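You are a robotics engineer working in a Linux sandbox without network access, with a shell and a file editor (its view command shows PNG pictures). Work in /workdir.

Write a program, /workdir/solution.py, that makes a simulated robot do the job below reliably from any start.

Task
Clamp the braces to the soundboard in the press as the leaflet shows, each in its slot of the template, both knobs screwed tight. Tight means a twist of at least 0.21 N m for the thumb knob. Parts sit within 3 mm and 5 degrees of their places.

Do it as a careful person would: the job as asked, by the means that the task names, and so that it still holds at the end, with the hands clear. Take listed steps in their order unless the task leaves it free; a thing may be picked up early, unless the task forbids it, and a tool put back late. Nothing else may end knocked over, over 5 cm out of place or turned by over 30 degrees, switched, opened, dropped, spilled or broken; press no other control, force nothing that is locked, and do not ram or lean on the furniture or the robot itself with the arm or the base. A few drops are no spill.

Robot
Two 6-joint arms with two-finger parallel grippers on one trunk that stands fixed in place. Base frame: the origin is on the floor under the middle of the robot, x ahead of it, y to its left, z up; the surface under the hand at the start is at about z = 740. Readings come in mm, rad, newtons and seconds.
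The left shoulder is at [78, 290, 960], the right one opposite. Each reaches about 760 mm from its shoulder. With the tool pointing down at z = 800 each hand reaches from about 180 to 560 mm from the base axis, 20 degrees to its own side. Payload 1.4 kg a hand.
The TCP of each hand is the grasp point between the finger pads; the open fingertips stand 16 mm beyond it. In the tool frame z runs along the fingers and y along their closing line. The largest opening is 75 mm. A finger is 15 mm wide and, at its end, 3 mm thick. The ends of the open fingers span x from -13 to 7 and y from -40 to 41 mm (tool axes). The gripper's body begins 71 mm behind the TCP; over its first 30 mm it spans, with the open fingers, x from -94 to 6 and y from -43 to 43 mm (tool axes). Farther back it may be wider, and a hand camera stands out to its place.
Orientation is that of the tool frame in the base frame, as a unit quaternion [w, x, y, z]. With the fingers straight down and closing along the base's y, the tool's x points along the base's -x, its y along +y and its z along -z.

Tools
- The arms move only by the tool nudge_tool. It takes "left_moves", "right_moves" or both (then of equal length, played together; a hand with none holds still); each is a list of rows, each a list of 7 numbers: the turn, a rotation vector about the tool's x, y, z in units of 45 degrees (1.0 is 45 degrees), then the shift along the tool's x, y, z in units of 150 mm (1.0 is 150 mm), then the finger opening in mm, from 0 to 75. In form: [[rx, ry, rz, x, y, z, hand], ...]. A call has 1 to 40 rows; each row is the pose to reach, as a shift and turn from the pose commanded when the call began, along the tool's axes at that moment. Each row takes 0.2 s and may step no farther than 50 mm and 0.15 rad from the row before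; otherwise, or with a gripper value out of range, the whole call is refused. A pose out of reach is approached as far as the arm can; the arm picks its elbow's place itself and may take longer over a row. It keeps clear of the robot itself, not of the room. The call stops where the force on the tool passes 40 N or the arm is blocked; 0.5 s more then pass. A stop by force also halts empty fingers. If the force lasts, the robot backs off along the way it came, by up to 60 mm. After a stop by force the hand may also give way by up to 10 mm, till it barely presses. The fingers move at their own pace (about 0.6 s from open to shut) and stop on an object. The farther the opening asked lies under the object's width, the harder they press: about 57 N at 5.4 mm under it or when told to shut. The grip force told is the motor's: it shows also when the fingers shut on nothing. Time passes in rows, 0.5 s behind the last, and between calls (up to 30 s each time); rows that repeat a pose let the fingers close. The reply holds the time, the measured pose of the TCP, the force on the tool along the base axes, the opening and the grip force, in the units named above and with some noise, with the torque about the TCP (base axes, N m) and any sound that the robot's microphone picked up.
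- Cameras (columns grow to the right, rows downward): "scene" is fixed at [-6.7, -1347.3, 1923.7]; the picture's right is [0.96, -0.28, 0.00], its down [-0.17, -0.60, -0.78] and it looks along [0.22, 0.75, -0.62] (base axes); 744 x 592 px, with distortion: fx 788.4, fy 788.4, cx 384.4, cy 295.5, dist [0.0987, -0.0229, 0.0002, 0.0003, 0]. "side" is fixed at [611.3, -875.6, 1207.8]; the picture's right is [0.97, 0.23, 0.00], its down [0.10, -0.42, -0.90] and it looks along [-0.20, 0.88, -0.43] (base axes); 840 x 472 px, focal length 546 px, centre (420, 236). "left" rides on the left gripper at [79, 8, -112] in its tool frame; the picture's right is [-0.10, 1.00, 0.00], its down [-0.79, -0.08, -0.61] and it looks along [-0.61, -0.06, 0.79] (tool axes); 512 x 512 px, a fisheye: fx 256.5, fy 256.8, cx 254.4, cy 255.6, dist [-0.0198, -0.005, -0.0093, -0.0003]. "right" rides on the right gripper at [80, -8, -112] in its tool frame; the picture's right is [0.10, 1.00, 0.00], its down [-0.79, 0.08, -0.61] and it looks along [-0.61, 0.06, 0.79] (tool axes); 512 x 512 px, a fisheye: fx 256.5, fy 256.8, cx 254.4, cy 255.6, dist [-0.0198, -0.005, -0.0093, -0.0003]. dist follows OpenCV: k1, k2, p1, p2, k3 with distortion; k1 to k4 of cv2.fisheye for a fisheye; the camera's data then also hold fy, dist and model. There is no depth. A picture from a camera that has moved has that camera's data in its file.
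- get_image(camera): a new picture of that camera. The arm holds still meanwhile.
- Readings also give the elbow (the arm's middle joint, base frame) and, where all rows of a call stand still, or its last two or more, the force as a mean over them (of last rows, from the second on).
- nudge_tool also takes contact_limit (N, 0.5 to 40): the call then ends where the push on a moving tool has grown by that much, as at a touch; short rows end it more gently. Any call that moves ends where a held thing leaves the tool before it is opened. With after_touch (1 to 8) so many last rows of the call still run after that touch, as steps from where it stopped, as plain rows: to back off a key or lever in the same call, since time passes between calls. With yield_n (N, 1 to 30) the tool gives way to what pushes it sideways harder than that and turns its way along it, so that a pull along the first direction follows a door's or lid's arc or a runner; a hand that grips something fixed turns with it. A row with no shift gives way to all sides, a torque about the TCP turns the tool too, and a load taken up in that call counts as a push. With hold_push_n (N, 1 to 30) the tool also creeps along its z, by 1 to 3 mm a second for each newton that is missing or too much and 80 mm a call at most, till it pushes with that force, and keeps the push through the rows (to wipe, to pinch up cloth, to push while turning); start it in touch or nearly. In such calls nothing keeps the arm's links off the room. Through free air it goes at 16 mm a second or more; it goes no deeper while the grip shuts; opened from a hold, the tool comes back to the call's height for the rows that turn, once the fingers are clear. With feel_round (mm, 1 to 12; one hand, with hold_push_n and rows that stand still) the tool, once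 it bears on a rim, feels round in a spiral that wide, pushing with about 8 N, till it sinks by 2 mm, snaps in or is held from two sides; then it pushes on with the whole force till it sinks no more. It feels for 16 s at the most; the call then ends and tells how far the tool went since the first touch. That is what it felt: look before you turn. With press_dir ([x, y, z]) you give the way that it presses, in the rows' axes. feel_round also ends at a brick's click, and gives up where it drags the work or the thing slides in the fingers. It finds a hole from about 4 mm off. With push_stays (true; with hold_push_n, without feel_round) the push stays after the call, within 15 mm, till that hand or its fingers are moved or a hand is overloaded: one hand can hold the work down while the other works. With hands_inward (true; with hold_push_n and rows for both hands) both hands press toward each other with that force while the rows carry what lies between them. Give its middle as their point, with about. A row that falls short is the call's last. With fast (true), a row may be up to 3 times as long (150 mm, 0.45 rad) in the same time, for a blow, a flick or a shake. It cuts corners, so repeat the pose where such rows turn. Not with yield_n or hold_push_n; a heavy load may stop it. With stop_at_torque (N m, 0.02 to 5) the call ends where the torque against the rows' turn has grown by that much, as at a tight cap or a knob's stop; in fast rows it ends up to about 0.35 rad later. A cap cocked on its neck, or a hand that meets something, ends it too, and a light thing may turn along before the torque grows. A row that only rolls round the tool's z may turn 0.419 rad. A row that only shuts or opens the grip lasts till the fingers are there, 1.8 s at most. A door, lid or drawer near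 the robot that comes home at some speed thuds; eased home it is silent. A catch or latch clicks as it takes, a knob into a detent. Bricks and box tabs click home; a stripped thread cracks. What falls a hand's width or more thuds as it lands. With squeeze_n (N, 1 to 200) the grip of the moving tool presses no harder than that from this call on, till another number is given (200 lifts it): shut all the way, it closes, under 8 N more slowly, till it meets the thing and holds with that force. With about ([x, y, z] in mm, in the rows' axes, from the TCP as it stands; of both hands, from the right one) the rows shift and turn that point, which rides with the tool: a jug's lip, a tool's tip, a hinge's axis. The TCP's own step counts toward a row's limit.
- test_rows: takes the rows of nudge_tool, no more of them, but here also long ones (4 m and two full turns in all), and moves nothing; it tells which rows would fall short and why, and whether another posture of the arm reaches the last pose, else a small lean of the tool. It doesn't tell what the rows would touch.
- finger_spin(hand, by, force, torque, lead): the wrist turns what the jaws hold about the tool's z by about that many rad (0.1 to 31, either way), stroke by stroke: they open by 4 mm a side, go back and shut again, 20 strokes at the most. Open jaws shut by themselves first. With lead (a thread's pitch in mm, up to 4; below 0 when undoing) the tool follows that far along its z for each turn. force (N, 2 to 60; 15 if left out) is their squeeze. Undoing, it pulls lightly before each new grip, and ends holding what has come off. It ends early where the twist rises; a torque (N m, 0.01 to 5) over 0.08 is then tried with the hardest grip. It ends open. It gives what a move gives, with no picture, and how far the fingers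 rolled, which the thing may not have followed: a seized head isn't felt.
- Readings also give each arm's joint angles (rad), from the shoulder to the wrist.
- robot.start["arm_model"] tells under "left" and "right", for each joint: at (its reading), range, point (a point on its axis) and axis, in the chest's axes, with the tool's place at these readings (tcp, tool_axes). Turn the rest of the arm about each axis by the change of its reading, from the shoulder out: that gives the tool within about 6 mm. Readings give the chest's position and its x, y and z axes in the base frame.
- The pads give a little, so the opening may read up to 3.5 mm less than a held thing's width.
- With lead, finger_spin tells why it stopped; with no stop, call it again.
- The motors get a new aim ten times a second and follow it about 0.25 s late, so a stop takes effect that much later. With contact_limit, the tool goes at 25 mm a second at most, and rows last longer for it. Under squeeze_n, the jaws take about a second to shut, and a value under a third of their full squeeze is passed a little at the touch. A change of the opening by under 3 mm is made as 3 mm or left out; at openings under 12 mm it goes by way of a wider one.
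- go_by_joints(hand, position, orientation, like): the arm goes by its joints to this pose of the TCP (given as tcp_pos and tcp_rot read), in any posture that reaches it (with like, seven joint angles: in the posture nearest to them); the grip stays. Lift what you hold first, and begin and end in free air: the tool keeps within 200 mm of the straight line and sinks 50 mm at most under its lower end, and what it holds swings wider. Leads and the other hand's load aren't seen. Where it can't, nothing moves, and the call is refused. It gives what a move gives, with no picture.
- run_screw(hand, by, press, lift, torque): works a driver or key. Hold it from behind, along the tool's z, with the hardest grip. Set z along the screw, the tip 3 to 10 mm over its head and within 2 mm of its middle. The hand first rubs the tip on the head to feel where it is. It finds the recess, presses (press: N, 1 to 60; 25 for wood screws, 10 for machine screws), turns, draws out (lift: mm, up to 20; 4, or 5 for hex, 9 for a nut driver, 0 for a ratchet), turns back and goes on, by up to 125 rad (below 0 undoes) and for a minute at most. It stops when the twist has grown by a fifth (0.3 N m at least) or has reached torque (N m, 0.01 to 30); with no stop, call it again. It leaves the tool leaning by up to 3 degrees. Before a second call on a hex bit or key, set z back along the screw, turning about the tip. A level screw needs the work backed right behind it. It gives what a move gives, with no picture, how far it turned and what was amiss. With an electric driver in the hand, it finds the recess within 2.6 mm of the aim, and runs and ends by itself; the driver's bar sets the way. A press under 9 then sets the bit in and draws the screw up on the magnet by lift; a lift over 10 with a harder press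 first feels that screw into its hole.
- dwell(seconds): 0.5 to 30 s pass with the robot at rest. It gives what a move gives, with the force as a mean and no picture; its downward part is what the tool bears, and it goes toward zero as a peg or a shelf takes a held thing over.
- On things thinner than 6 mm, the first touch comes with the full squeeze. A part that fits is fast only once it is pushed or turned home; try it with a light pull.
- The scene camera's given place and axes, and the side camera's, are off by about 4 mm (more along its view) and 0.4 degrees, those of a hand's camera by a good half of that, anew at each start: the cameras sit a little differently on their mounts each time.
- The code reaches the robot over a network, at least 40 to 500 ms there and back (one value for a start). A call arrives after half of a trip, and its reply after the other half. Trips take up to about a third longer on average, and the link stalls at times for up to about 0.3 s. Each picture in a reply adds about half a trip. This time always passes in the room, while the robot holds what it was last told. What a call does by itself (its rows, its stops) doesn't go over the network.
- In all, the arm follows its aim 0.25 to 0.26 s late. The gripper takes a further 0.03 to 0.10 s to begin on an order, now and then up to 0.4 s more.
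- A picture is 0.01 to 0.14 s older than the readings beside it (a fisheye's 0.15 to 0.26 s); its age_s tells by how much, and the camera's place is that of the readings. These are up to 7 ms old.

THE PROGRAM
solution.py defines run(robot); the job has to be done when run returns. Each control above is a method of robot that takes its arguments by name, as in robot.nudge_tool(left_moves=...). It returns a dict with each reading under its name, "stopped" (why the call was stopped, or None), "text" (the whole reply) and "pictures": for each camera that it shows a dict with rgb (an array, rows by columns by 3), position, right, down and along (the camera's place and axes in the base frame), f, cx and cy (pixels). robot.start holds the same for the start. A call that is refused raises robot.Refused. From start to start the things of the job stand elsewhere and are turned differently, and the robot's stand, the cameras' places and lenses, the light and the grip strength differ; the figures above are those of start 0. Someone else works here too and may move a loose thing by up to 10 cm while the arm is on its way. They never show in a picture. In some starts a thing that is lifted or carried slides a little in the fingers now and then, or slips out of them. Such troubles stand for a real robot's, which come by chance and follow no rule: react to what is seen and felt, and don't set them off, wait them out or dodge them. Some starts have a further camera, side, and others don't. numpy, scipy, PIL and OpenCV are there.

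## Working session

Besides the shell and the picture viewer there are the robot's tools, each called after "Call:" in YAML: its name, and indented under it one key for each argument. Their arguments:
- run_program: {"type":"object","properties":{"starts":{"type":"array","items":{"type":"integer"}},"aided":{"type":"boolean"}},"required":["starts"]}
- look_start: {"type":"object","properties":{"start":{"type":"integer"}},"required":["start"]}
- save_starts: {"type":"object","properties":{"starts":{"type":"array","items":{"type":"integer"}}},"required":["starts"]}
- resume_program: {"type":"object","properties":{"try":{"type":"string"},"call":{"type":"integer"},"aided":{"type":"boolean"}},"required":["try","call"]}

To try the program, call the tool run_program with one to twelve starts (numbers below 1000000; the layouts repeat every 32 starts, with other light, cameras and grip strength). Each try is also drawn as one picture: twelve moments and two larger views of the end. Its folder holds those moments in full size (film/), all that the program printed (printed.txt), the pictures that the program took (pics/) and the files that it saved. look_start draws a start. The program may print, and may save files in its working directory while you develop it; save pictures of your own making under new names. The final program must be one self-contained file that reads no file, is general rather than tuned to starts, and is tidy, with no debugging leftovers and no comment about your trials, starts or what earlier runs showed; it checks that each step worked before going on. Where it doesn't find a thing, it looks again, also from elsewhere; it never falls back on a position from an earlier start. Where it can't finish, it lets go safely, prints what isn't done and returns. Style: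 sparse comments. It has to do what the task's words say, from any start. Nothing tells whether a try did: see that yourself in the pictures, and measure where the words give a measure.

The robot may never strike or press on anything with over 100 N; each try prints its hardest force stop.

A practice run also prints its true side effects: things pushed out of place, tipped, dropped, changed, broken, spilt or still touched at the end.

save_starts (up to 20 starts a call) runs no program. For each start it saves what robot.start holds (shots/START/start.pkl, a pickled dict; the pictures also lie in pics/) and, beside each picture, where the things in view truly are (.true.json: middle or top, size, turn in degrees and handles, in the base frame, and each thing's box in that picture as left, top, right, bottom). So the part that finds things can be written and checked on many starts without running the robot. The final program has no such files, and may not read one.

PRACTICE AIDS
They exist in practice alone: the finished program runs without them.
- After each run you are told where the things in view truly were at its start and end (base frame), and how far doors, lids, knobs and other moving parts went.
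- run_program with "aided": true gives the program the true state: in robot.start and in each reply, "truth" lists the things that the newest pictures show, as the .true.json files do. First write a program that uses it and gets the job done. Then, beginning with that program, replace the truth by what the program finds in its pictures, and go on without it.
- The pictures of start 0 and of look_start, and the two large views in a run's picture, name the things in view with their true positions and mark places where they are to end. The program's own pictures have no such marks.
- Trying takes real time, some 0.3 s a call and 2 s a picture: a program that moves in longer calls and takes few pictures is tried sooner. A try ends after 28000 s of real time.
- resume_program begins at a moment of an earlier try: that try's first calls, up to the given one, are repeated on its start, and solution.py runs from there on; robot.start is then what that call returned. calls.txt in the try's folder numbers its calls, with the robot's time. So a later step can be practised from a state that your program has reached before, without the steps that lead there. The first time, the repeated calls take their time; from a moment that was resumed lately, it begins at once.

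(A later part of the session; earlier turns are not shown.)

Call:
run_program:
  starts: [293,308,312,289,292,296,299,301,305,306,300,313]

```text
start 293: the program ran to its end; ended at 1610 s after 851 calls; force stops 0; side effects: none; picture: runs/056_start293/film.png
truly, at the start (base frame, mm): spruce soundboard middle [540.0, 373.0, 765.0], turned 179.0 degrees; orange template middle [464.0, -202.0, 767.0], turned -180.0 degrees; cross brace middle [420.0, -296.0, 748.0], turned 6.0 degrees; cross brace middle [557.0, -489.0, 748.0], turned -129.0 degrees; tail block middle [712.0, -337.0, 748.0], turned 11.0 degrees; fan brace middle [650.0, -159.0, 748.0], turned -88.0 degrees; fan brace middle [549.0, -413.0, 743.0], turned 14.0 degrees; fan brace middle [392.0, -448.0, 748.0], turned 170.0 degrees; clear caul middle [358.0, 38.0, 757.0], turned -94.0 degrees; thumb knob middle [317.0, 381.0, 748.0], turned -120.0 degrees; thumb knob middle [345.0, 264.0, 748.0], turned 141.0 degrees; template rest middle [449.0, -201.0, 752.0], turned -90.0 degrees; brace holder middle [454.0, -352.0, 743.0], turned -90.0 degrees; press base middle [535.0, 40.0, 774.0], turned -90.0 degrees; soundboard rest middle [525.0, 373.0, 752.0], turned -91.0 degrees
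truly, at the end (base frame, mm): spruce soundboard middle [535.0, 40.0, 765.0], turned -90.0 degrees; orange template middle [535.0, 40.0, 770.0], turned -90.0 degrees; cross brace middle [534.0, 128.0, 774.0], turned -180.0 degrees; cross brace middle [534.0, 50.0, 774.0], turned -180.0 degrees; tail block middle [536.0, -60.0, 774.0], turned 0.0 degrees; fan brace middle [535.0, -5.0, 774.0], turned -90.0 degrees; fan brace middle [500.0, -5.0, 774.0], turned 83.0 degrees; fan brace middle [569.0, -5.0, 774.0], turned -83.0 degrees; clear caul middle [534.0, 40.0, 799.0], turned -90.0 degrees; thumb knob middle [535.0, 171.0, 801.0], turned 165.0 degrees; thumb knob middle [535.0, -91.0, 801.0], turned 88.0 degrees; brace holder middle [454.0, -352.0, 743.0], turned -90.0 degrees; soundboard rest middle [525.0, 373.0, 752.0], turned -91.0 degrees; template rest middle [449.0, -201.0, 752.0], turned -90.0 degrees
left: [] real 1252

start 308: the program ran to its end; ended at 1739 s after 1040 calls; force stops 0; side effects: none; picture: runs/056_start308/film.png
truly, at the start (base frame, mm): spruce soundboard middle [435.0, 298.0, 765.0], turned -169.0 degrees; orange template middle [514.0, -258.0, 767.0], turned 180.0 degrees; cross brace middle [286.0, -502.0, 748.0], turned -54.0 degrees; cross brace middle [282.0, -259.0, 748.0], turned 150.0 degrees; tail block middle [591.0, -454.0, 748.0], turned -71.0 degrees; fan brace middle [479.0, -555.0, 748.0], turned -165.0 degrees; fan brace middle [500.0, -462.0, 743.0], turned -14.0 degrees; fan brace middle [663.0, -307.0, 748.0], turned 32.0 degrees; clear caul middle [292.0, -16.0, 757.0], turned 79.0 degrees; thumb knob middle [576.0, 228.0, 748.0], turned 136.0 degrees; thumb knob middle [273.0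, 298.0, 748.0], turned -49.0 degrees; soundboard rest middle [420.0, 295.0, 752.0], turned -79.0 degrees; brace holder middle [404.0, -402.0, 743.0], turned -90.0 degrees; template rest middle [499.0, -257.0, 752.0], turned -90.0 degrees; press base middle [485.0, -10.0, 774.0], turned -90.0 degrees
truly, at the end (base frame, mm): spruce soundboard middle [485.0, -11.0, 765.0], turned -90.0 degrees; orange template middle [485.0, -11.0, 770.0], turned -90.0 degrees; cross brace middle [485.0, 78.0, 774.0], turned 0.0 degrees; cross brace middle [485.0, 0.0, 774.0], turned -180.0 degrees; tail block middle [591.0, -454.0, 748.0], turned -71.0 degrees; fan brace middle [518.0, -55.0, 774.0], turned -84.0 degrees; fan brace middle [506.0, -436.0, 743.0], turned 2.0 degrees; fan brace middle [485.0, -55.0, 774.0], turned 89.0 degrees; clear caul middle [292.0, -17.0, 757.0], turned 79.0 degrees; thumb knob middle [576.0, 228.0, 748.0], turned 136.0 degrees; thumb knob middle [273.0, 298.0, 748.0], turned -49.0 degrees; brace holder middle [422.0, -390.0, 743.0], turned -87.0 degrees; soundboard rest middle [421.0, 295.0, 752.0], turned -79.0 degrees; template rest middle [499.0, -257.0, 752.0], turned -90.0 degrees
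left: ['fan brace 3'] real 1083

start 312: the program ran to its end; ended at 1665 s after 897 calls; force stops 0; side effects: none; picture: runs/056_start312/film.png
truly, at the start (base frame, mm): spruce soundboard middle [462.0, 227.0, 765.0], turned 173.0 degrees; orange template middle [450.0, -332.0, 767.0], turned -172.0 degrees; cross brace middle [391.0, -580.0, 748.0], turned -98.0 degrees; cross brace middle [323.0, -564.0, 748.0], turned -77.0 degrees; tail block middle [527.0, -567.0, 748.0], turned 69.0 degrees; fan brace middle [532.0, -254.0, 748.0], turned 4.0 degrees; fan brace middle [425.0, -506.0, 748.0], turned -13.0 degrees; fan brace middle [602.0, -517.0, 743.0], turned 160.0 degrees; clear caul middle [363.0, -71.0, 757.0], turned -93.0 degrees; thumb knob middle [353.0, 389.0, 748.0], turned 43.0 degrees; thumb knob middle [605.0, 424.0, 748.0], turned 150.0 degrees; soundboard rest middle [447.0, 229.0, 752.0], turned -97.0 degrees; press base middle [535.0, -60.0, 774.0], turned -90.0 degrees; brace holder middle [454.0, -452.0, 743.0], turned -90.0 degrees; template rest middle [435.0, -334.0, 752.0], turned -82.0 degrees
truly, at the end (base frame, mm): spruce soundboard middle [535.0, -61.0, 765.0], turned -90.0 degrees; orange template middle [535.0, -61.0, 770.0], turned -90.0 degrees; cross brace middle [535.0, -51.0, 774.0], turned 0.0 degrees; cross brace middle [535.0, 27.0, 774.0], turned 0.0 degrees; tail block middle [534.0, -161.0, 774.0], turned 179.0 degrees; fan brace middle [534.0, -106.0, 774.0], turned 90.0 degrees; fan brace middle [568.0, -105.0, 774.0], turned 97.0 degrees; fan brace middle [500.0, -105.0, 774.0], turned -97.0 degrees; clear caul middle [534.0, -60.0, 799.0], turned -90.0 degrees; thumb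 knob middle [535.0, 71.0, 801.0], turned -29.0 degrees; thumb knob middle [535.0, -191.0, 801.0], turned -57.0 degrees; brace holder middle [454.0, -452.0, 743.0], turned -90.0 degrees; template rest middle [435.0, -334.0, 752.0], turned -82.0 degrees; soundboard rest middle [445.0, 229.0, 752.0], turned -98.0 degrees
left: [] real 1272

start 289: the program ran to its end; ended at 1662 s after 871 calls; force stops 0; side effects: none; picture: runs/056_start289/film.png
truly, at the start (base frame, mm): spruce soundboard middle [483.0, 267.0, 765.0], turned -180.0 degrees; orange template middle [511.0, -256.0, 767.0], turned 179.0 degrees; cross brace middle [693.0, -232.0, 748.0], turned 14.0 degrees; cross brace middle [666.0, -322.0, 748.0], turned 162.0 degrees; tail block middle [331.0, -348.0, 748.0], turned -105.0 degrees; fan brace middle [365.0, -494.0, 748.0], turned 140.0 degrees; fan brace middle [742.0, -472.0, 748.0], turned -179.0 degrees; fan brace middle [462.0, -472.0, 748.0], turned -175.0 degrees; clear caul middle [383.0, 2.0, 757.0], turned -92.0 degrees; thumb knob middle [559.0, 395.0, 748.0], turned -44.0 degrees; thumb knob middle [382.0, 440.0, 748.0], turned -111.0 degrees; soundboard rest middle [468.0, 267.0, 752.0], turned -90.0 degrees; brace holder middle [504.0, -402.0, 743.0], turned -90.0 degrees; press base middle [585.0, -10.0, 774.0], turned -90.0 degrees; template rest middle [496.0, -255.0, 752.0], turned -91.0 degrees
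truly, at the end (base frame, mm): spruce soundboard middle [571.0, -15.0, 765.0], turned -96.0 degrees; orange template middle [571.0, -15.0, 770.0], turned -96.0 degrees; cross brace middle [571.0, -5.0, 774.0], turned -6.0 degrees; cross brace middle [579.0, 72.0, 774.0], turned 174.0 degrees; tail block middle [561.0, -114.0, 774.0], turned 174.0 degrees; fan brace middle [566.0, -59.0, 774.0], turned 84.0 degrees; fan brace middle [532.0, -56.0, 774.0], turned 77.0 degrees; fan brace middle [600.0, -64.0, 774.0], turned -89.0 degrees; clear caul middle [570.0, -15.0, 799.0], turned -96.0 degrees; thumb knob middle [557.0, -146.0, 801.0], turned -114.0 degrees; thumb knob middle [584.0, 115.0, 801.0], turned 174.0 degrees; brace holder middle [504.0, -402.0, 743.0], turned -90.0 degrees; soundboard rest middle [468.0, 267.0, 752.0], turned -90.0 degrees; template rest middle [496.0, -255.0, 752.0], turned -91.0 degrees
left: [] real 1318

start 292: the program ran to its end; ended at 2060 s after 1110 calls; force stops 0; side effects: none; picture: runs/056_start292/film.png
truly, at the start (base frame, mm): spruce soundboard middle [567.0, 320.0, 765.0], turned -176.0 degrees; orange template middle [510.0, -219.0, 767.0], turned 180.0 degrees; cross brace middle [472.0, -457.0, 748.0], turned -96.0 degrees; cross brace middle [398.0, -472.0, 748.0], turned 100.0 degrees; tail block middle [751.0, -240.0, 748.0], turned 97.0 degrees; fan brace middle [544.0, -301.0, 748.0], turned -5.0 degrees; fan brace middle [550.0, -456.0, 748.0], turned -107.0 degrees; fan brace middle [683.0, -476.0, 748.0], turned 21.0 degrees; clear caul middle [390.0, 33.0, 757.0], turned -86.0 degrees; thumb knob middle [402.0, 511.0, 748.0], turned 130.0 degrees; thumb knob middle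 [529.0, 460.0, 748.0], turned -121.0 degrees; brace holder middle [504.0, -352.0, 743.0], turned -90.0 degrees; soundboard rest middle [552.0, 319.0, 752.0], turned -86.0 degrees; template rest middle [495.0, -218.0, 752.0], turned -90.0 degrees
truly, at the end (base frame, mm): spruce soundboard middle [570.0, 44.0, 765.0], turned -84.0 degrees; orange template middle [569.0, 44.0, 770.0], turned -84.0 degrees; cross brace middle [568.0, 54.0, 774.0], turned 6.0 degrees; cross brace middle [559.0, 132.0, 774.0], turned -174.0 degrees; tail block middle [579.0, -55.0, 774.0], turned 6.0 degrees; fan brace middle [573.0, 0.0, 774.0], turned -85.0 degrees; fan brace middle [608.0, 2.0, 774.0], turned -77.0 degrees; fan brace middle [540.0, -3.0, 774.0], turned 89.0 degrees; clear caul middle [569.0, 44.0, 799.0], turned -84.0 degrees; thumb knob middle [556.0, 174.0, 801.0], turned 70.0 degrees; thumb knob middle [583.0, -86.0, 801.0], turned 164.0 degrees; brace holder middle [504.0, -352.0, 743.0], turned -90.0 degrees; soundboard rest middle [552.0, 319.0, 752.0], turned -86.0 degrees; template rest middle [495.0, -218.0, 752.0], turned -90.0 degrees
left: [] real 1586

start 296: the program ran to its end; ended at 1505 s after 924 calls; force stops 0; side effects: none; picture: runs/056_start296/film.png
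truly, at the start (base frame, mm): spruce soundboard middle [503.0, 285.0, 765.0], turned -179.0 degrees; orange template middle [503.0, -283.0, 767.0], turned 179.0 degrees; cross brace middle [335.0, -238.0, 748.0], turned 92.0 degrees; cross brace middle [438.0, -491.0, 748.0], turned -173.0 degrees; tail block middle [654.0, -333.0, 748.0], turned 14.0 degrees; fan brace middle [719.0, -224.0, 748.0], turned -127.0 degrees; fan brace middle [387.0, -458.0, 748.0], turned -177.0 degrees; fan brace middle [738.0, -417.0, 748.0], turned -175.0 degrees; clear caul middle [387.0, -3.0, 757.0], turned -91.0 degrees; thumb knob middle [725.0, 181.0, 748.0], turned -42.0 degrees; thumb knob middle [420.0, 440.0, 748.0], turned 54.0 degrees; soundboard rest middle [488.0, 285.0, 752.0], turned -89.0 degrees; brace holder middle [504.0, -402.0, 743.0], turned -90.0 degrees; template rest middle [488.0, -282.0, 752.0], turned -91.0 degrees
truly, at the end (base frame, mm): spruce soundboard middle [585.0, -10.0, 765.0], turned -90.0 degrees; orange template middle [586.0, -10.0, 770.0], turned -90.0 degrees; cross brace middle [584.0, 78.0, 774.0], turned -179.0 degrees; cross brace middle [438.0, -491.0, 748.0], turned -173.0 degrees; tail block middle [654.0, -333.0, 748.0], turned 14.0 degrees; fan brace middle [719.0, -224.0, 748.0], turned -127.0 degrees; fan brace middle [387.0, -458.0, 748.0], turned -177.0 degrees; fan brace middle [738.0, -417.0, 748.0], turned -175.0 degrees; clear caul middle [387.0, -3.0, 757.0], turned -91.0 degrees; thumb knob middle [725.0, 181.0, 748.0], turned -42.0 degrees; thumb knob middle [420.0, 440.0, 748.0], turned 54.0 degrees; brace holder middle [504.0, -402.0, 743.0], turned -90.0 degrees; soundboard rest middle [488.0, 285.0, 752.0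], turned -89.0 degrees; template rest middle [488.0, -282.0, 752.0], turned -91.0 degrees
left: ['cross brace 2'] real 1011

start 299: the program ran to its end; ended at 1939 s after 999 calls; force stops 0; side effects: none; picture: runs/056_start299/film.png
truly, at the start (base frame, mm): spruce soundboard middle [581.0, 317.0, 765.0], turned 179.0 degrees; orange template middle [558.0, -205.0, 767.0], turned 178.0 degrees; cross brace middle [402.0, -205.0, 748.0], turned -82.0 degrees; cross brace middle [574.0, -437.0, 748.0], turned 99.0 degrees; tail block middle [533.0, -274.0, 748.0], turned -18.0 degrees; fan brace middle [758.0, -458.0, 748.0], turned 149.0 degrees; fan brace middle [438.0, -439.0, 748.0], turned 13.0 degrees; fan brace middle [753.0, -274.0, 748.0], turned -50.0 degrees; clear caul middle [443.0, 46.0, 757.0], turned -92.0 degrees; thumb knob middle [389.0, 315.0, 748.0], turned -47.0 degrees; thumb knob middle [416.0, 467.0, 748.0], turned -170.0 degrees; press base middle [635.0, 40.0, 774.0], turned -90.0 degrees; brace holder middle [563.0, -350.0, 743.0], turned -89.0 degrees; soundboard rest middle [566.0, 318.0, 752.0], turned -91.0 degrees; template rest middle [543.0, -204.0, 752.0], turned -92.0 degrees
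truly, at the end (base frame, mm): spruce soundboard middle [598.0, 44.0, 765.0], turned -81.0 degrees; orange template middle [598.0, 45.0, 770.0], turned -81.0 degrees; cross brace middle [584.0, 132.0, 774.0], turned 9.0 degrees; cross brace middle [596.0, 55.0, 774.0], turned -171.0 degrees; tail block middle [614.0, -53.0, 774.0], turned 9.0 degrees; fan brace middle [605.0, 0.0, 774.0], turned 99.0 degrees; fan brace middle [638.0, 5.0, 774.0], turned 106.0 degrees; fan brace middle [571.0, -4.0, 774.0], turned 92.0 degrees; clear caul middle [598.0, 45.0, 799.0], turned -81.0 degrees; thumb knob middle [578.0, 174.0, 801.0], turned -98.0 degrees; thumb knob middle [618.0, -85.0, 801.0], turned -63.0 degrees; brace holder middle [563.0, -350.0, 743.0], turned -89.0 degrees; soundboard rest middle [566.0, 318.0, 752.0], turned -91.0 degrees; template rest middle [543.0, -204.0, 752.0], turned -92.0 degrees
left: [] real 1504

start 301: the program ran to its end; ended at 1916 s after 962 calls; force stops 0; side effects: none; picture: runs/056_start301/film.png
truly, at the start (base frame, mm): spruce soundboard middle [505.0, 266.0, 765.0], turned -178.0 degrees; orange template middle [510.0, -269.0, 767.0], turned 180.0 degrees; cross brace middle [652.0, -300.0, 748.0], turned 81.0 degrees; cross brace middle [481.0, -533.0, 748.0], turned -37.0 degrees; tail block middle [355.0, -488.0, 748.0], turned -89.0 degrees; fan brace middle [715.0, -429.0, 748.0], turned -100.0 degrees; fan brace middle [517.0, -423.0, 752.0], turned 0.0 degrees; fan brace middle [712.0, -261.0, 748.0], turned -42.0 degrees; clear caul middle [389.0, -31.0, 757.0], turned -90.0 degrees; thumb knob middle [651.0, 396.0, 748.0], turned 118.0 degrees; thumb knob middle [534.0, 376.0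, 748.0], turned 45.0 degrees; template rest middle [495.0, -268.0, 752.0], turned -90.0 degrees; soundboard rest middle [490.0, 265.0, 752.0], turned -88.0 degrees; brace holder middle [504.0, -402.0, 743.0], turned -90.0 degrees; press base middle [585.0, -10.0, 774.0], turned -90.0 degrees
truly, at the end (base frame, mm): spruce soundboard middle [572.0, -14.0, 765.0], turned -95.0 degrees; orange template middle [571.0, -14.0, 770.0], turned -95.0 degrees; cross brace middle [572.0, -4.0, 774.0], turned 175.0 degrees; cross brace middle [579.0, 73.0, 774.0], turned -5.0 degrees; tail block middle [561.0, -113.0, 774.0], turned -5.0 degrees; fan brace middle [567.0, -58.0, 774.0], turned -96.0 degrees; fan brace middle [601.0, -63.0, 774.0], turned 92.0 degrees; fan brace middle [532.0, -55.0, 774.0], turned -102.0 degrees; clear caul middle [571.0, -14.0, 799.0], turned -95.0 degrees; thumb knob middle [559.0, -145.0, 801.0], turned -71.0 degrees; thumb knob middle [583.0, 116.0, 801.0], turned -5.0 degrees; brace holder middle [504.0, -402.0, 743.0], turned -90.0 degrees; template rest middle [495.0, -268.0, 752.0], turned -90.0 degrees; soundboard rest middle [490.0, 265.0, 752.0], turned -88.0 degrees
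left: [] real 1539

start 305: the program ran to its end; ended at 2196 s after 996 calls; force stops 0; side effects: none; picture: runs/056_start305/film.png
truly, at the start (base frame, mm): spruce soundboard middle [485.0, 300.0, 765.0], turned 173.0 degrees; orange template middle [517.0, -271.0, 767.0], turned 176.0 degrees; cross brace middle [410.0, -379.0, 752.0], turned -3.0 degrees; cross brace middle [533.0, -202.0, 748.0], turned -10.0 degrees; tail block middle [342.0, -301.0, 748.0], turned -84.0 degrees; fan brace middle [734.0, -400.0, 748.0], turned 70.0 degrees; fan brace middle [653.0, -524.0, 748.0], turned 11.0 degrees; fan brace middle [426.0, -538.0, 748.0], turned -53.0 degrees; clear caul middle [401.0, -16.0, 757.0], turned -93.0 degrees; thumb knob middle [676.0, 473.0, 748.0], turned -9.0 degrees; thumb knob middle [513.0, 489.0, 748.0], turned 3.0 degrees; soundboard rest middle [470.0, 302.0, 752.0], turned -97.0 degrees; brace holder middle [502.0, -405.0, 743.0], turned -93.0 degrees; press base middle [585.0, -10.0, 774.0], turned -90.0 degrees; template rest middle [502.0, -270.0, 752.0], turned -94.0 degrees
truly, at the end (base frame, mm): spruce soundboard middle [575.0, -14.0, 765.0], turned -94.0 degrees; orange template middle [575.0, -13.0, 770.0], turned -94.0 degrees; cross brace middle [581.0, 75.0, 774.0], turned -4.0 degrees; cross brace middle [576.0, -3.0, 774.0], turned -4.0 degrees; tail block middle [569.0, -112.0, 774.0], turned -4.0 degrees; fan brace middle [572.0, -58.0, 774.0], turned 86.0 degrees; fan brace middle [538.0, -55.0, 774.0], turned -101.0 degrees; fan brace middle [606.0, -60.0, 774.0], turned -87.0 degrees; clear caul middle [574.0, -13.0, 799.0], turned -94.0 degrees; thumb knob middle [566.0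, -144.0, 801.0], turned 145.0 degrees; thumb knob middle [583.0, 117.0, 801.0], turned -65.0 degrees; brace holder middle [502.0, -405.0, 743.0], turned -93.0 degrees; soundboard rest middle [471.0, 302.0, 752.0], turned -97.0 degrees; template rest middle [502.0, -270.0, 752.0], turned -94.0 degrees
left: [] real 1699

start 306: the program ran to its end; ended at 1573 s after 855 calls; force stops 0; side effects: none; picture: runs/056_start306/film.png
truly, at the start (base frame, mm): spruce soundboard middle [611.0, 343.0, 765.0], turned 177.0 degrees; orange template middle [542.0, -211.0, 767.0], turned 178.0 degrees; cross brace middle [557.0, -440.0, 748.0], turned 28.0 degrees; cross brace middle [401.0, -431.0, 748.0], turned 0.0 degrees; tail block middle [614.0, -293.0, 748.0], turned -8.0 degrees; fan brace middle [498.0, -279.0, 748.0], turned -13.0 degrees; fan brace middle [517.0, -373.0, 752.0], turned 0.0 degrees; fan brace middle [361.0, -234.0, 748.0], turned 97.0 degrees; clear caul middle [402.0, 48.0, 757.0], turned -82.0 degrees; thumb knob middle [503.0, 510.0, 748.0], turned -157.0 degrees; thumb knob middle [379.0, 432.0, 748.0], turned -65.0 degrees; press base middle [585.0, 40.0, 774.0], turned -90.0 degrees; brace holder middle [504.0, -352.0, 743.0], turned -90.0 degrees; soundboard rest middle [596.0, 343.0, 752.0], turned -93.0 degrees
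truly, at the end (base frame, mm): spruce soundboard middle [570.0, 45.0, 765.0], turned -84.0 degrees; orange template middle [570.0, 45.0, 770.0], turned -84.0 degrees; cross brace middle [569.0, 54.0, 774.0], turned -174.0 degrees; cross brace middle [561.0, 132.0, 774.0], turned -174.0 degrees; tail block middle [581.0, -54.0, 774.0], turned 6.0 degrees; fan brace middle [608.0, 3.0, 774.0], turned -77.0 degrees; fan brace middle [541.0, -3.0, 774.0], turned 89.0 degrees; fan brace middle [575.0, 0.0, 774.0], turned 96.0 degrees; clear caul middle [569.0, 44.0, 799.0], turned -84.0 degrees; thumb knob middle [584.0, -86.0, 801.0], turned 109.0 degrees; thumb knob middle [556.0, 175.0, 801.0], turned -118.0 degrees; brace holder middle [504.0, -352.0, 743.0], turned -90.0 degrees; soundboard rest middle [596.0, 344.0, 752.0], turned -93.0 degrees; template rest middle [527.0, -210.0, 752.0], turned -92.0 degrees
left: [] real 1280

start 300: the program ran to its end; ended at 1732 s after 800 calls; force stops 0; side effects: none; picture: runs/056_start300/film.png
truly, at the start (base frame, mm): spruce soundboard middle [395.0, 212.0, 765.0], turned 179.0 degrees; orange template middle [410.0, -319.0, 767.0], turned 180.0 degrees; cross brace middle [287.0, -243.0, 748.0], turned -5.0 degrees; cross brace middle [707.0, -438.0, 748.0], turned 103.0 degrees; tail block middle [509.0, -562.0, 748.0], turned -68.0 degrees; fan brace middle [416.0, -530.0, 748.0], turned 152.0 degrees; fan brace middle [261.0, -361.0, 748.0], turned -104.0 degrees; fan brace middle [561.0, -409.0, 748.0], turned -24.0 degrees; clear caul middle [314.0, -55.0, 757.0], turned -93.0 degrees; thumb knob middle [477.0, 412.0, 748.0], turned 31.0 degrees; thumb knob middle [543.0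, 199.0, 748.0], turned 21.0 degrees; template rest middle [395.0, -318.0, 752.0], turned -90.0 degrees; press base middle [485.0, -60.0, 774.0], turned -90.0 degrees; brace holder middle [404.0, -452.0, 743.0], turned -90.0 degrees; soundboard rest middle [380.0, 212.0, 752.0], turned -91.0 degrees
truly, at the end (base frame, mm): spruce soundboard middle [485.0, -60.0, 765.0], turned -90.0 degrees; orange template middle [485.0, -61.0, 770.0], turned -90.0 degrees; cross brace middle [484.0, -51.0, 774.0], turned 0.0 degrees; cross brace middle [484.0, 28.0, 774.0], turned 0.0 degrees; tail block middle [484.0, -160.0, 774.0], turned -1.0 degrees; fan brace middle [484.0, -105.0, 774.0], turned -90.0 degrees; fan brace middle [518.0, -105.0, 774.0], turned -83.0 degrees; fan brace middle [450.0, -105.0, 774.0], turned 83.0 degrees; clear caul middle [484.0, -61.0, 799.0], turned -90.0 degrees; thumb knob middle [485.0, 71.0, 801.0], turned -32.0 degrees; thumb knob middle [484.0, -191.0, 801.0], turned -43.0 degrees; brace holder middle [404.0, -452.0, 743.0], turned -90.0 degrees; template rest middle [395.0, -318.0, 752.0], turned -90.0 degrees; soundboard rest middle [380.0, 212.0, 752.0], turned -90.0 degrees
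left: [] real 1385

start 313: the program ran to its end; ended at 1897 s after 876 calls; force stops 0; side effects: none; picture: runs/056_start313/film.png
truly, at the start (base frame, mm): spruce soundboard middle [401.0, 191.0, 765.0], turned 170.0 degrees; orange template middle [460.0, -369.0, 767.0], turned 180.0 degrees; cross brace middle [307.0, -328.0, 748.0], turned 149.0 degrees; cross brace middle [668.0, -577.0, 748.0], turned 80.0 degrees; tail block middle [474.0, -575.0, 748.0], turned 136.0 degrees; fan brace middle [425.0, -644.0, 748.0], turned 49.0 degrees; fan brace middle [637.0, -337.0, 748.0], turned 77.0 degrees; fan brace middle [388.0, -450.0, 748.0], turned 11.0 degrees; clear caul middle [374.0, -119.0, 757.0], turned -91.0 degrees; thumb knob middle [284.0, -118.0, 748.0], turned 97.0 degrees; thumb knob middle [574.0, 346.0, 748.0], turned -125.0 degrees; soundboard rest middle [386.0, 193.0, 752.0], turned -100.0 degrees; brace holder middle [454.0, -502.0, 743.0], turned -90.0 degrees; press base middle [535.0, -110.0, 774.0], turned -90.0 degrees; template rest middle [445.0, -368.0, 752.0], turned -90.0 degrees
truly, at the end (base frame, mm): spruce soundboard middle [535.0, -110.0, 765.0], turned -90.0 degrees; orange template middle [535.0, -110.0, 770.0], turned -90.0 degrees; cross brace middle [534.0, -21.0, 774.0], turned 180.0 degrees; cross brace middle [534.0, -100.0, 774.0], turned 180.0 degrees; tail block middle [534.0, -209.0, 774.0], turned 180.0 degrees; fan brace middle [535.0, -155.0, 774.0], turned -90.0 degrees; fan brace middle [500.0, -155.0, 774.0], turned 82.0 degrees; fan brace middle [569.0, -155.0, 774.0], turned 97.0 degrees; clear caul middle [534.0, -109.0, 799.0], turned 90.0 degrees; thumb knob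 middle [534.0, 21.0, 801.0], turned 121.0 degrees; thumb knob middle [535.0, -241.0, 801.0], turned 0.0 degrees; brace holder middle [454.0, -502.0, 743.0], turned -90.0 degrees; template rest middle [445.0, -368.0, 752.0], turned -90.0 degrees; soundboard rest middle [386.0, 193.0, 752.0], turned -99.0 degrees
left: [] real 1460
```

```bash
cd /workdir; cat dev/tr.sh; dev/tr.sh 056 | cut -c1-220
```

```text
#!/bin/bash
# troubles of a run, with repeats folded
for d in /workdir/runs/$1_start*; do echo "== $(basename $d) $(grep -c . $d/log.txt) lines"; grep -E "##|Error|File" $d/log.txt | sed -e 's/## Trouble: //' -e 's/; the commanded pose.*//' -e 's/the \(left\|right\) arm was stopped: //' | awk '{k=$0; sub(/^\[[^]]*\] /,"",k); if(k==last){n++} else {if(n)printf " (+%d)",n; if(NR>1)printf "\n"; printf "  %s",substr($0,1,150); n=0}; last=k} END{if(n)printf " (+%d)",n; printf "\n"}'; done
== 056_start289 209 lines
  [1662s c871 p156] ## left: [] real 1318
== 056_start292 272 lines
  [732s c417 p107] the tail block is not where it was (+2)
  [2060s c1110 p199] ## left: [] real 1586
== 056_start293 194 lines
  [1610s c851 p153] ## left: [] real 1252
== 056_start296 230 lines
  [478s c279 p81] the template does not go onto the studs
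  [778s c447 p127] the fingers missed the cross brace (+9)
  [1505s c924 p283] ## left: ['cross brace 2'] real 1011
== 056_start299 217 lines
  [1775s c906 p154] the fingers missed the knob
  [1939s c999 p159] ## left: [] real 1504
== 056_start300 189 lines
  [1732s c800 p144] ## left: [] real 1385
== 056_start301 218 lines
  [1916s c962 p165] ## left: [] real 1539
== 056_start305 227 lines
  [2196s c996 p168] ## left: [] real 1699
== 056_start306 206 lines
  [1573s c855 p153] ## left: [] real 1280
== 056_start308 423 lines
  [618s c376 p97] the fingers missed the fan brace (+9)
  [1739s c1040 p262] ## left: ['fan brace 3'] real 1083
== 056_start312 207 lines
  [553s c337 p94] the fan brace is not where it was
  [1665s c897 p162] ## left: [] real 1272
== 056_start313 198 lines
  [140s c67 p17] the fingers missed the soundboard
  [1897s c876 p153] ## left: [] real 1460
```

```bash
cd /workdir; grep -n "" runs/056_start296/log.txt | sed -n 60,135p | cut -c1-250; cat dev/x7.py
```

```text
60:[403s c233 p66]    keys [-1.8  -1.13  0.03 -1.79 -2.88 -1.5 ] shares [0.96, 0.96, 0.96, 0.34, 0.25, 0.26, 1.0, 0.96]
61:[412s c239 p67]    mend 4 [ 0.04  0.02  0.36  0.   -0.31  0.  ]
62:[421s c245 p68]    mend 5 [-0.3   0.35  0.07 -0.1  -0.42  0.  ]
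63:[421s c246 p69]    keys [0.76 0.61 6.86 0.79 1.35 3.31] shares [0.96, 0.96, 0.27, 0.28, 0.0, 0.26, 1.0, 1.0]
64:[424s c248 p70]    keys [ 0.34  1.93 -1.    0.34  1.41 -1.21] shares [0.95, 0.95, 0.95, 0.36, 0.25, 0.25, 0.96, 1.0]
65:[432s c250 p70]    rub False [ 0.3  1.7 -1.1]: [ 5.2 -1.9 -0.5] [-2.3 -0.4 -0.5]
66:[432s c251 p71]    keys [-2.38 -0.13  0.07 -2.37 -0.1  -1.63] shares [0.95, 0.95, 0.95, 0.36, 0.26, 0.26, 0.96, 1.0]
67:[438s c255 p72]    mend 2 [ 0.68 -0.04  0.04  0.   -0.57  0.  ]
68:[440s c257 p73]    mend 1 [-0.03  0.15  0.26 -0.28 -0.01  0.05]
69:[440s c258 p74]    keys [ 0.43 -2.15  6.23  0.43 -2.19  5.19] shares [0.96, 0.96, 0.29, 0.28, 0.03, 0.28, 1.0, 1.0]
70:[443s c260 p75]    keys [ 0.46 -0.63 -0.37  0.46 -1.3  -1.18] shares [0.95, 0.95, 0.94, 0.37, 0.26, 0.26, 0.96, 1.0]
71:[451s c262 p75]    rub False [ 0.5 -1.  -0.8]: [ 5.4 -4.7 -0.2] [-2.6 -3.5 -0.3]
72:[451s c263 p76]    keys [-2.52 -4.09  0.42 -2.52 -3.57 -1.41] shares [0.96, 0.96, 0.96, 0.37, 0.25, 0.25, 1.0, 0.96]
73:[460s c269 p77]    mend 4 [ 0.43 -0.27 -0.35  0.   -0.52  0.  ]
74:[464s c272 p78]    mend 2 [ 0.03  0.39 -0.01 -0.02 -0.69  0.  ]
75:[464s c273 p79]    keys [-0.09 -1.14  8.1  -0.02  0.31  2.36] shares [0.95, 0.95, 0.28, 0.28, 0.04, 0.3, 0.96, 0.96]
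76:[466s c275 p80]    keys [ 0.24 -0.81 -0.26  0.24 -0.26 -1.5 ] shares [0.94, 0.94, 0.79, 0.35, 0.27, 0.27, 0.96, 1.0]
77:[476s c277 p80]    rub False [ 0.2 -0.5 -0.9]: [ 5.6 -3.  -0.7] [-1.8 -1.4 -0.3]
78:[476s c278 p81]    keys [-1.72 -1.26  0.54 -1.71 -1.6  -1.54] shares [0.95, 0.95, 0.94, 0.28, 0.25, 0.29, 1.0, 1.0]
79:[478s c279 p81] ## Trouble: the template does not go onto the studs
80:[496s c288 p81] put [   0.      0.     -0.01  486.27 -280.07  764.  ]
81:[500s c291 p82] press [569.33 -10.52] 90.4 [0.89] []
82:[503s c293 p83] again template [  -0.      0.      0.01  477.82 -278.46  763.85] []
83:[520s c303 p85] took @455,-245 lean 0 template right tilt 40 [-25.    32.7    2.75] span 55.8 width 54.0 calls 10
84:[536s c312 p86]    mend 7 [-0.39 -2.67 -1.75  0.    0.61  0.  ]
85:[546s c320 p87]    mend 7 [-0.44  0.13  0.28  0.    0.48  0.  ]
86:[546s c321 p88]    mend 0 [-0.39  0.34  0.16  0.    0.76  0.  ]
87:[546s c322 p89]    keys [ 0.79 -0.32  1.43  0.88 -1.73  7.91] shares [0.95, 0.95, 0.27, 0.32, 0.04, 1.0, 1.0, 1.0]
88:[549s c324 p90]    keys [ 1.1  -0.62 -5.8   1.19 -2.25  0.98] shares [0.95, 0.95, 0.95, 0.36, 0.25, 1.0, 1.0, 1.0]
89:[560s c327 p90]    rub True [ 1.1 -1.4 -2.4]: [ 1.5 -1.5 -5.2] [ 0.5 -3.4 -4.3] [ 1.4 -1.8 -7.8]
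90:[560s c328 p91]    keys [  0.69  -2.55 -16.15   1.03   0.2   -3.18] shares [0.94, 0.94, 0.66, 0.34, 0.24, 0.24, 1.0, 1.0]
91:[563s c330 p92]    keys [ 0.39 -2.35 25.58  0.39 -1.28 26.14] shares [0.96, 0.96, 0.96, 0.38, 0.05, 0.07, 1.0, 1.0]
92:[571s c332 p93]    keys [ 0.14 -1.85 20.84  0.16 -1.28 23.51] shares [0.93, 0.93, 0.79, 0.32, 0.05, 0.05, 1.0, 1.0]
93:[578s c334 p94]    keys [ 0.1  -1.69 18.15  0.22 -1.36 25.99] shares [0.91, 0.91, 0.34, 0.36, 0.07, 0.07, 1.0, 1.0]
94:[586s c336 p95]    keys [-0.   -1.61 15.98  0.31 -1.02 28.83] shares [0.75, 0.62, 0.31, 0.28, 0.58, 0.76, 0.25, 0.19, 0.36, 0.32, 0.18, 0.15, 0.0, 0.0, 0.14, 0.11, 0.89, 0.89, 0.24, 0.24, 1.0, 1.0]
95:[594s c338 p96]    keys [-0.32 -2.08 17.99 -0.19 -1.45 26.38] shares [0.86, 0.57, 0.36, 0.3, 0.26, 0.26, 1.0, 1.0]
96:[602s c340 p97]    keys [ 0.48 -1.97 24.32  0.48 -1.65 23.48] shares [0.8, 0.8, 0.37, 0.28, 0.45, 0.41, 0.25, 0.24, 0.0, 0.0, 0.16, 0.19, 0.0, 0.0, 0.13, 0.15, 0.8, 0.8, 0.27, 0.27, 1.0, 1.0]
97:[610s c342 p98]    keys [-0.36 -2.73 20.28 -0.35 -1.09 20.46] shares [0.83, 0.83, 0.37, 0.3, 0.25, 0.25, 1.0, 1.0]
98:[620s c348 p99] proud template 0.7 [0.89, 0.99, 0.25, 0.25, 0.24] []
99:[620s c348 p99] done the template real 487
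100:[672s c385 p114] scan [ 270. -465.] ['fan 16@374,-458 0.87', 'cros16@426,-491 0.77']
101:[672s c385 p114] scan [ 403. -449.] ['cros16@421,-494 0.85', 'fan 16@700,-223 0.75', 'tail16@636,-333 0.73']
102:[672s c385 p114] scan [ 478. -428.] ['fan 16@720,-420 0.82', 'fan 16@697,-229 0.80', 'tail16@635,-337 0.77']
103:[672s c385 p114] scan [ 263. -260.] ['cros16@324,-235 0.85']
104:[672s c385 p114] scan [ 419. -261.] []
105:[672s c385 p114] scan [ 488. -267.] ['fan 16@702,-222 0.83']
106:[672s c385 p114] scan [278. -45.] []
107:[672s c385 p114] scan [375. -91.] []
108:[672s c385 p114] scan [ 473. -108.] ['fan 16@705,-219 0.84', 'knob17@708,188 0.51']
109:[672s c385 p114] scan [263. 239.] ['knob17@397,445 0.69']
110:[672s c385 p114] scan [418. 242.] ['knob17@714,185 0.67']
111:[672s c385 p114] scan [488. 251.] ['knob17@711,187 0.70']
112:[672s c385 p114] scan [270. 453.] ['knob17@397,443 0.76']
113:[672s c385 p114] scan [402. 440.] ['knob17@399,447 0.87']
114:[672s c385 p114] scan [476. 420.] []
115:[672s c385 p114] done finding the small parts real 523
116:[681s c388 p115] scan [ 293. -239.] ['cros16@326,-236 0.90']
117:[711s c402 p117] took @321,-221 lean 0 cross brace left tilt 30 [15.    0.   12.73] span 9.0 width 7.6 calls 13
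118:[720s c406 p118]    keys [-0.3  -0.62  4.25 -0.28  0.08  3.06] shares [0.68, 0.45, 0.53, 0.49, 0.98]
119:[722s c408 p119]    keys [1.42 0.43 2.02 1.44 1.43 0.43] shares [0.54, 0.42, 0.45, 0.41, 0.87]
120:[724s c409 p119]    sound [-0.01 -0.01  0.49]
121:[732s c415 p120]    mend 5 [0.51 0.27 0.11 0.14 0.   0.02]
122:[735s c418 p121]    mend 2 [ 0.58 -0.1  -0.36  0.09  0.    0.  ]
123:[744s c425 p122]    mend 6 [ 0.09 -0.18  0.32  0.1   0.    0.  ]
124:[744s c426 p123]    keys [-0.53  0.47  9.62 -0.53 -0.13  9.01] shares [0.65, 0.4, 0.68, 0.62, 0.95]
125:[746s c427 p123]    rub True [ 2.2 -1.2  0.4]: [ 2.2 -1.2  0.4]
126:[746s c427 p123]    rub True [ 2.2 -1.2  0.4]: [ 2.2 -1.2  0.4]
127:[746s c428 p124]    keys [ 2.11 -0.33  1.35  2.13 -0.82 -0.54] shares [0.5, 0.42, 0.42, 0.47, 0.9]
128:[755s c435 p125] proud cross brace -0.2 [0.9, 0.94] []
129:[755s c435 p125] done cross brace 1 real 578
130:[764s c439 p126] scan [ 394. -479.] ['cros16@421,-495 0.89']
131:[778s c447 p127] ## Trouble: the fingers missed the cross brace
132:[788s c453 p128] press [568.77  -9.57] 90.5 [0.93] []
133:[792s c455 p129] scan [ 360. -467.] ['fan 16@371,-459 0.88', 'cros16@423,-491 0.86']
134:[792s c455 p129] again cross brace [  -0.     -0.     -3.01  424.43 -499.73  739.99] []
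135:[795s c458 p130] scan [ 395. -478.] ['cros16@421,-494 0.89']


def truth_of(name):
    return [(np.round(t['centre']).astype(int).tolist(), round(t['yaw']), round(t['tilt'])) for t in NOW.get('truth') or [] if name in t['name'] and 'rest' not in t['name']]


traced(Hands, 'proud', lambda self, r, n, arm, thing, *a: say('proud', thing.shape.name, round(r, 1), [round(f['share'], 2) for f in REC['pics'][-1]['fits']], [t for t in truth_of(thing.shape.name) if t[0][2] > 758]))
traced(Hands, 'turn_knob', lambda self, r, n, arm, seat, grasp, start, end, step, idle: say('   stroke', arm.hand, grasp.tilt, round(start / DEG), round(end / DEG), f'most {r:.2f} idle {np.median(idle):.2f} calls {n}'))
traced(Job, "find_again", lambda self, r, n, thing, trial: say('again', thing.shape.name, untwist(thing.X), truth_of(thing.shape.name)))


def print(*a, **k):
    import builtins
    if k or a[0] != 'Trouble:':
        builtins.print(*a, **k)
    if not k:
        say('##', *a)
        if a[0] == 'Trouble:' and not isinstance(a[1], Trouble):
            say('## Error', traceback.format_exc()[-700:])


def run(robot):
    b, fresh = restored(robot, Job)
    for key, value in dict(scanned=set(), work=None, idle={}, done=0).items():
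        b.__dict__.setdefault(key, value)
    for t in b.things:
        t.__dict__.setdefault('origin', t.X)
    b.done = globals().get('FIRST', b.done)
    steps = list(b.steps())[:globals().get('LAST', 99)]
    steps = [(n, (lambda *a: None) if k in globals().get('SKIP', ()) else f, a) for k, (n, f, a) in enumerate(steps)]
    t0 = time.time()
    try:
        while b.done < len(steps) and b.attempt(*steps[b.done][1:]):
            b.done += 1
            say('done', steps[b.done - 1][0], f'real {time.time() - t0:.0f}')
            checkpoint(b, str(b.done))
        b.attempt(b.withdraw)
        print('left:', [s[0] for s in steps[b.done:]][:1], f'real {time.time() - t0:.0f}')
    except Exception:
        say(traceback.format_exc()[-900:])
        print('crash')
    finally:
        dump()


_sound = Hands.sound


def sound_(self, arm, base, beside):
    before = arm.held.X[:3, 3].copy()
    _sound(self, arm, base, beside)
    say('   sound', arm.held.X[:3, 3] - before)


Hands.sound = sound_
traced(Job, 'stand_up', lambda self, r, n, thing: say('stood', r.shape.top, truth_of(thing.shape.name)))
traced(Hands, 'put', lambda self, r, n, arm, X: say('put', untwist(X)))
_foot = foot_side


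def foot_side(pic, fit, shape):
    r = _foot(pic, fit, shape)
    say('   foot', r, 'eye', inv(fit.C)[:3, 3], [round(f['share'], 2) for f in pic.rec['fits']], round(yaw_of(fit.X) / DEG), [t for t in truth_of(shape.name) if t[2] > 45])
    return r
traced(Hands, 'track_press', lambda self, r, n, arm: say('press', self.press.X[:2, 3], round(yaw_of(self.press.X) / DEG, 1), [round(f['share'], 2) for f in REC['pics'][-1]['fits']], truth_of('orange')))
traced(Hands, 'draw_press', lambda self, r, n, d: say('drew', d, n))

traced(Bench, 'resting', lambda self, r, n, pic, patch: r[1] > 18 and r[2] > 5 and say('   patch', r[0][:3, 3].round(), round(yaw_of(r[0]) / DEG), round(r[1]), round(r[2]), 'far', round(np.linalg.norm(pic.T[:3, 3] - r[0][:3, 3]))))
traced(Hands, 'seize', lambda self, r, n, arm, thing, grasp: grasp.play > 3 and say('   SEIZE', r, round(arm.width, 1), 'tip', apply(arm.tool(), (2, 0, 14)).round(), 'low', grasp.low, 'tilt', grasp.tilt, 'open', grasp.opening, truth_of(thing.shape.name)))
```

```bash
cd /workdir; grep -n "" runs/056_start308/log.txt | sed -n 75,150p | cut -c1-250
```

```text
75:[444s c276 p78]    keys [-0.19 -0.27  0.32 -0.19  0.24  0.04] shares [0.55, 0.09, 0.19, 0.25, 0.91]
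76:[452s c282 p79] proud fan brace -0.1 [0.97, 0.98] []
77:[452s c282 p79] done fan brace 1 real 338
78:[456s c285 p80] scan [ 533. -307.] ['fan 16@673,-305 0.89']
79:[473s c293 p82] took @646,-323 lean 0 fan brace right tilt 40 [26.    0.    7.41] span 7.0 width 5.9 calls 8
80:[486s c300 p82] put [  -0.     -0.     -2.44  356.   -216.    740.  ]
81:[498s c308 p84] took @352,-220 lean 0 fan brace right tilt 15 [ 0.    0.   11.73] span 7.0 width 6.0 calls 8
82:[506s c313 p85]    keys [ 0.32 -0.42  3.92  0.33 -1.03  3.98] shares [0.74, 0.35, 0.4, 0.24, 0.98]
83:[508s c315 p86]    keys [ 0.99 -2.22 -0.27  0.99 -2.82 -0.57] shares [0.77, 0.67, 0.36, 0.46, 0.98]
84:[511s c316 p86]    sound [ 0.12 -0.01 -0.62]
85:[519s c323 p87]    mend 6 [ 0.5   0.15 -0.32  0.12  0.    0.  ]
86:[526s c329 p88]    mend 5 [ 0.38  0.1  -0.24  0.09  0.    0.  ]
87:[526s c330 p89]    keys [-1.01  1.1   9.59 -1.01  1.38  9.7 ] shares [0.74, 0.77, 0.36, 0.5, 0.98]
88:[528s c331 p89]    rub True [-0.6 -0.7  2.5]: [-0.6 -0.7  2.5]
89:[532s c332 p89]    rub True [-0.6 -0.7  2.5]: [-2.1 -0.6  0.3]
90:[532s c333 p90]    keys [-0.34  0.03  0.09 -0.34  0.52  0.65] shares [0.49, 0.33, 0.33, 0.35, 0.96]
91:[540s c338 p91] proud fan brace 0.1 [0.95, 0.93] []
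92:[540s c338 p91] done fan brace 2 real 404
93:[543s c340 p92] scan [ 429. -439.] ['fan 7@514,-461 0.78']
94:[560s c348 p94] took @296,-18 lean 0 caul right tilt 25 [ 0.    0.   17.93] span 22 width 21.7 calls 8
95:[593s c362 p94] put [  0.     0.     1.38 298.46 -13.89 740.  ]
96:[597s c364 p95] scan [ 440. -416.] ['fan 7@510,-440 0.77']
97:[601s c366 p96]    foot 1.0 eye [   5.67 -146.09  117.21] [0.82] -177 []
98:[618s c376 p97] ## Trouble: the fingers missed the fan brace
99:[627s c381 p98] press [492.36  -9.75] 90.0 [0.84] []
100:[631s c384 p99] scan [ 415. -414.] ['fan 7@512,-440 0.86']
101:[631s c384 p99] again fan brace [   0.01   -0.01   -3.1   509.66 -441.65  742.06] []
102:[634s c387 p100] scan [ 448. -419.] ['fan 7@510,-442 0.75']
103:[638s c389 p101]    foot 1.0 eye [   6.69 -144.    116.33] [0.8] -177 []
104:[659s c401 p102] ## Trouble: the fingers missed the fan brace
105:[667s c406 p103] press [492.21  -9.18] 90.0 [0.82] []
106:[672s c409 p104] scan [ 415. -414.] ['fan 7@512,-442 0.75']
107:[674s c411 p105]    patch [ 510. -442.  740.] 180 78 19 far 382
108:[678s c414 p106]    patch [ 511. -444.  740.] -180 73 19 far 300
109:[680s c416 p107]    patch [ 535. -442.  740.] -166 23 19 far 223
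110:[680s c416 p107]    patch [ 549. -362.  740.] 68 30 5 far 236
111:[684s c418 p108]    patch [ 510. -442.  740.] 180 76 22 far 428
112:[687s c421 p109]    patch [ 511. -442.  740.] -179 71 21 far 351
113:[687s c421 p109]    patch [1527. 1515.  740.] 68 653 41 far 2111
114:[687s c421 p109]    patch [1685.  955.  740.] 45 753 89 far 1778
115:[690s c423 p110]    patch [ 512. -159.  782.] 100 30 7 far 218
116:[690s c423 p110]    patch [552. -59. 773.] 90 139 8 far 293
117:[690s c423 p110]    patch [ 840. -721.  740.] 133 212 30 far 622
118:[690s c423 p110]    patch [12611. 16498.   740.] 54 208478 23278 far 20690
119:[690s c423 p110]    patch [ 931. -589.  740.] 90 124 15 far 598
120:[690s c423 p110]    patch [761. 162. 740.] 59 86 16 far 559
121:[690s c423 p110]    patch [ 929. -437.  740.] 91 153 13 far 530
122:[690s c423 p110]    patch [ 930. -241.  740.] 91 146 23 far 502
123:[690s c423 p110]    patch [878. -39. 740.] 102 43 13 far 509
124:[690s c423 p110]    patch [ 925. -125.  740.] 90 45 12 far 516
125:[690s c423 p110]    patch [945.  20. 740.] -139 122 31 far 588
126:[690s c423 p110]    patch [1065.  230.  740.] -137 462 124 far 797
127:[695s c425 p111]    patch [500. -13. 773.] -180 41 6 far 346
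128:[697s c427 p112]    patch [472.  12. 773.] -176 51 8 far 269
129:[714s c437 p116]    patch [517. 108. 773.] 117 20 13 far 226
130:[742s c454 p119]    SEIZE False 40.4 tip [ 513. -443.  748.] low 1.5 tilt 15 open 40 []
131:[760s c464 p119]    SEIZE False 40.2 tip [ 514. -442.  749.] low 1.5 tilt 15 open 40 []
132:[760s c464 p119] again fan brace [   0.     -0.01   -3.1   510.12 -441.52  742.09] []
133:[764s c467 p120] scan [ 447. -423.] ['fan 7@511,-447 0.74']
134:[768s c469 p121]    foot -1.0 eye [   7.39 -145.52  112.18] [0.72] -179 []
135:[788s c480 p122] ## Trouble: the fingers missed the fan brace
136:[797s c485 p123] press [492.2   -9.15] 90.1 [0.82] []
137:[801s c488 p124] scan [ 417. -419.] ['fan 7@513,-446 0.76']
138:[804s c490 p125]    patch [ 511. -445.  740.] 178 77 17 far 378
139:[807s c493 p126]    patch [ 510. -448.  740.] 180 73 19 far 293
140:[810s c495 p127]    patch [ 534. -448.  740.] -173 26 19 far 219
141:[813s c497 p128]    patch [ 510. -443.  740.] 175 76 23 far 427
142:[816s c500 p129]    patch [ 511. -444.  740.] 177 71 24 far 350
143:[816s c500 p129]    patch [1748. 1419.  740.] 65 496 84 far 2159
144:[816s c500 p129]    patch [1726.  998.  740.] 46 851 90 far 1834
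145:[819s c502 p130]    patch [ 512. -160.  782.] 101 29 6 far 214
146:[819s c502 p130]    patch [552. -61. 773.] 90 139 8 far 289
147:[819s c502 p130]    patch [ 838. -719.  740.] 133 212 31 far 619
148:[819s c502 p130]    patch [815. 125. 740.] 93 156 106 far 557
149:[819s c502 p130]    patch [ 930. -551.  740.] 92 68 13 far 576
150:[819s c502 p130]    patch [ 929. -477.  740.] 93 56 13 far 542
```

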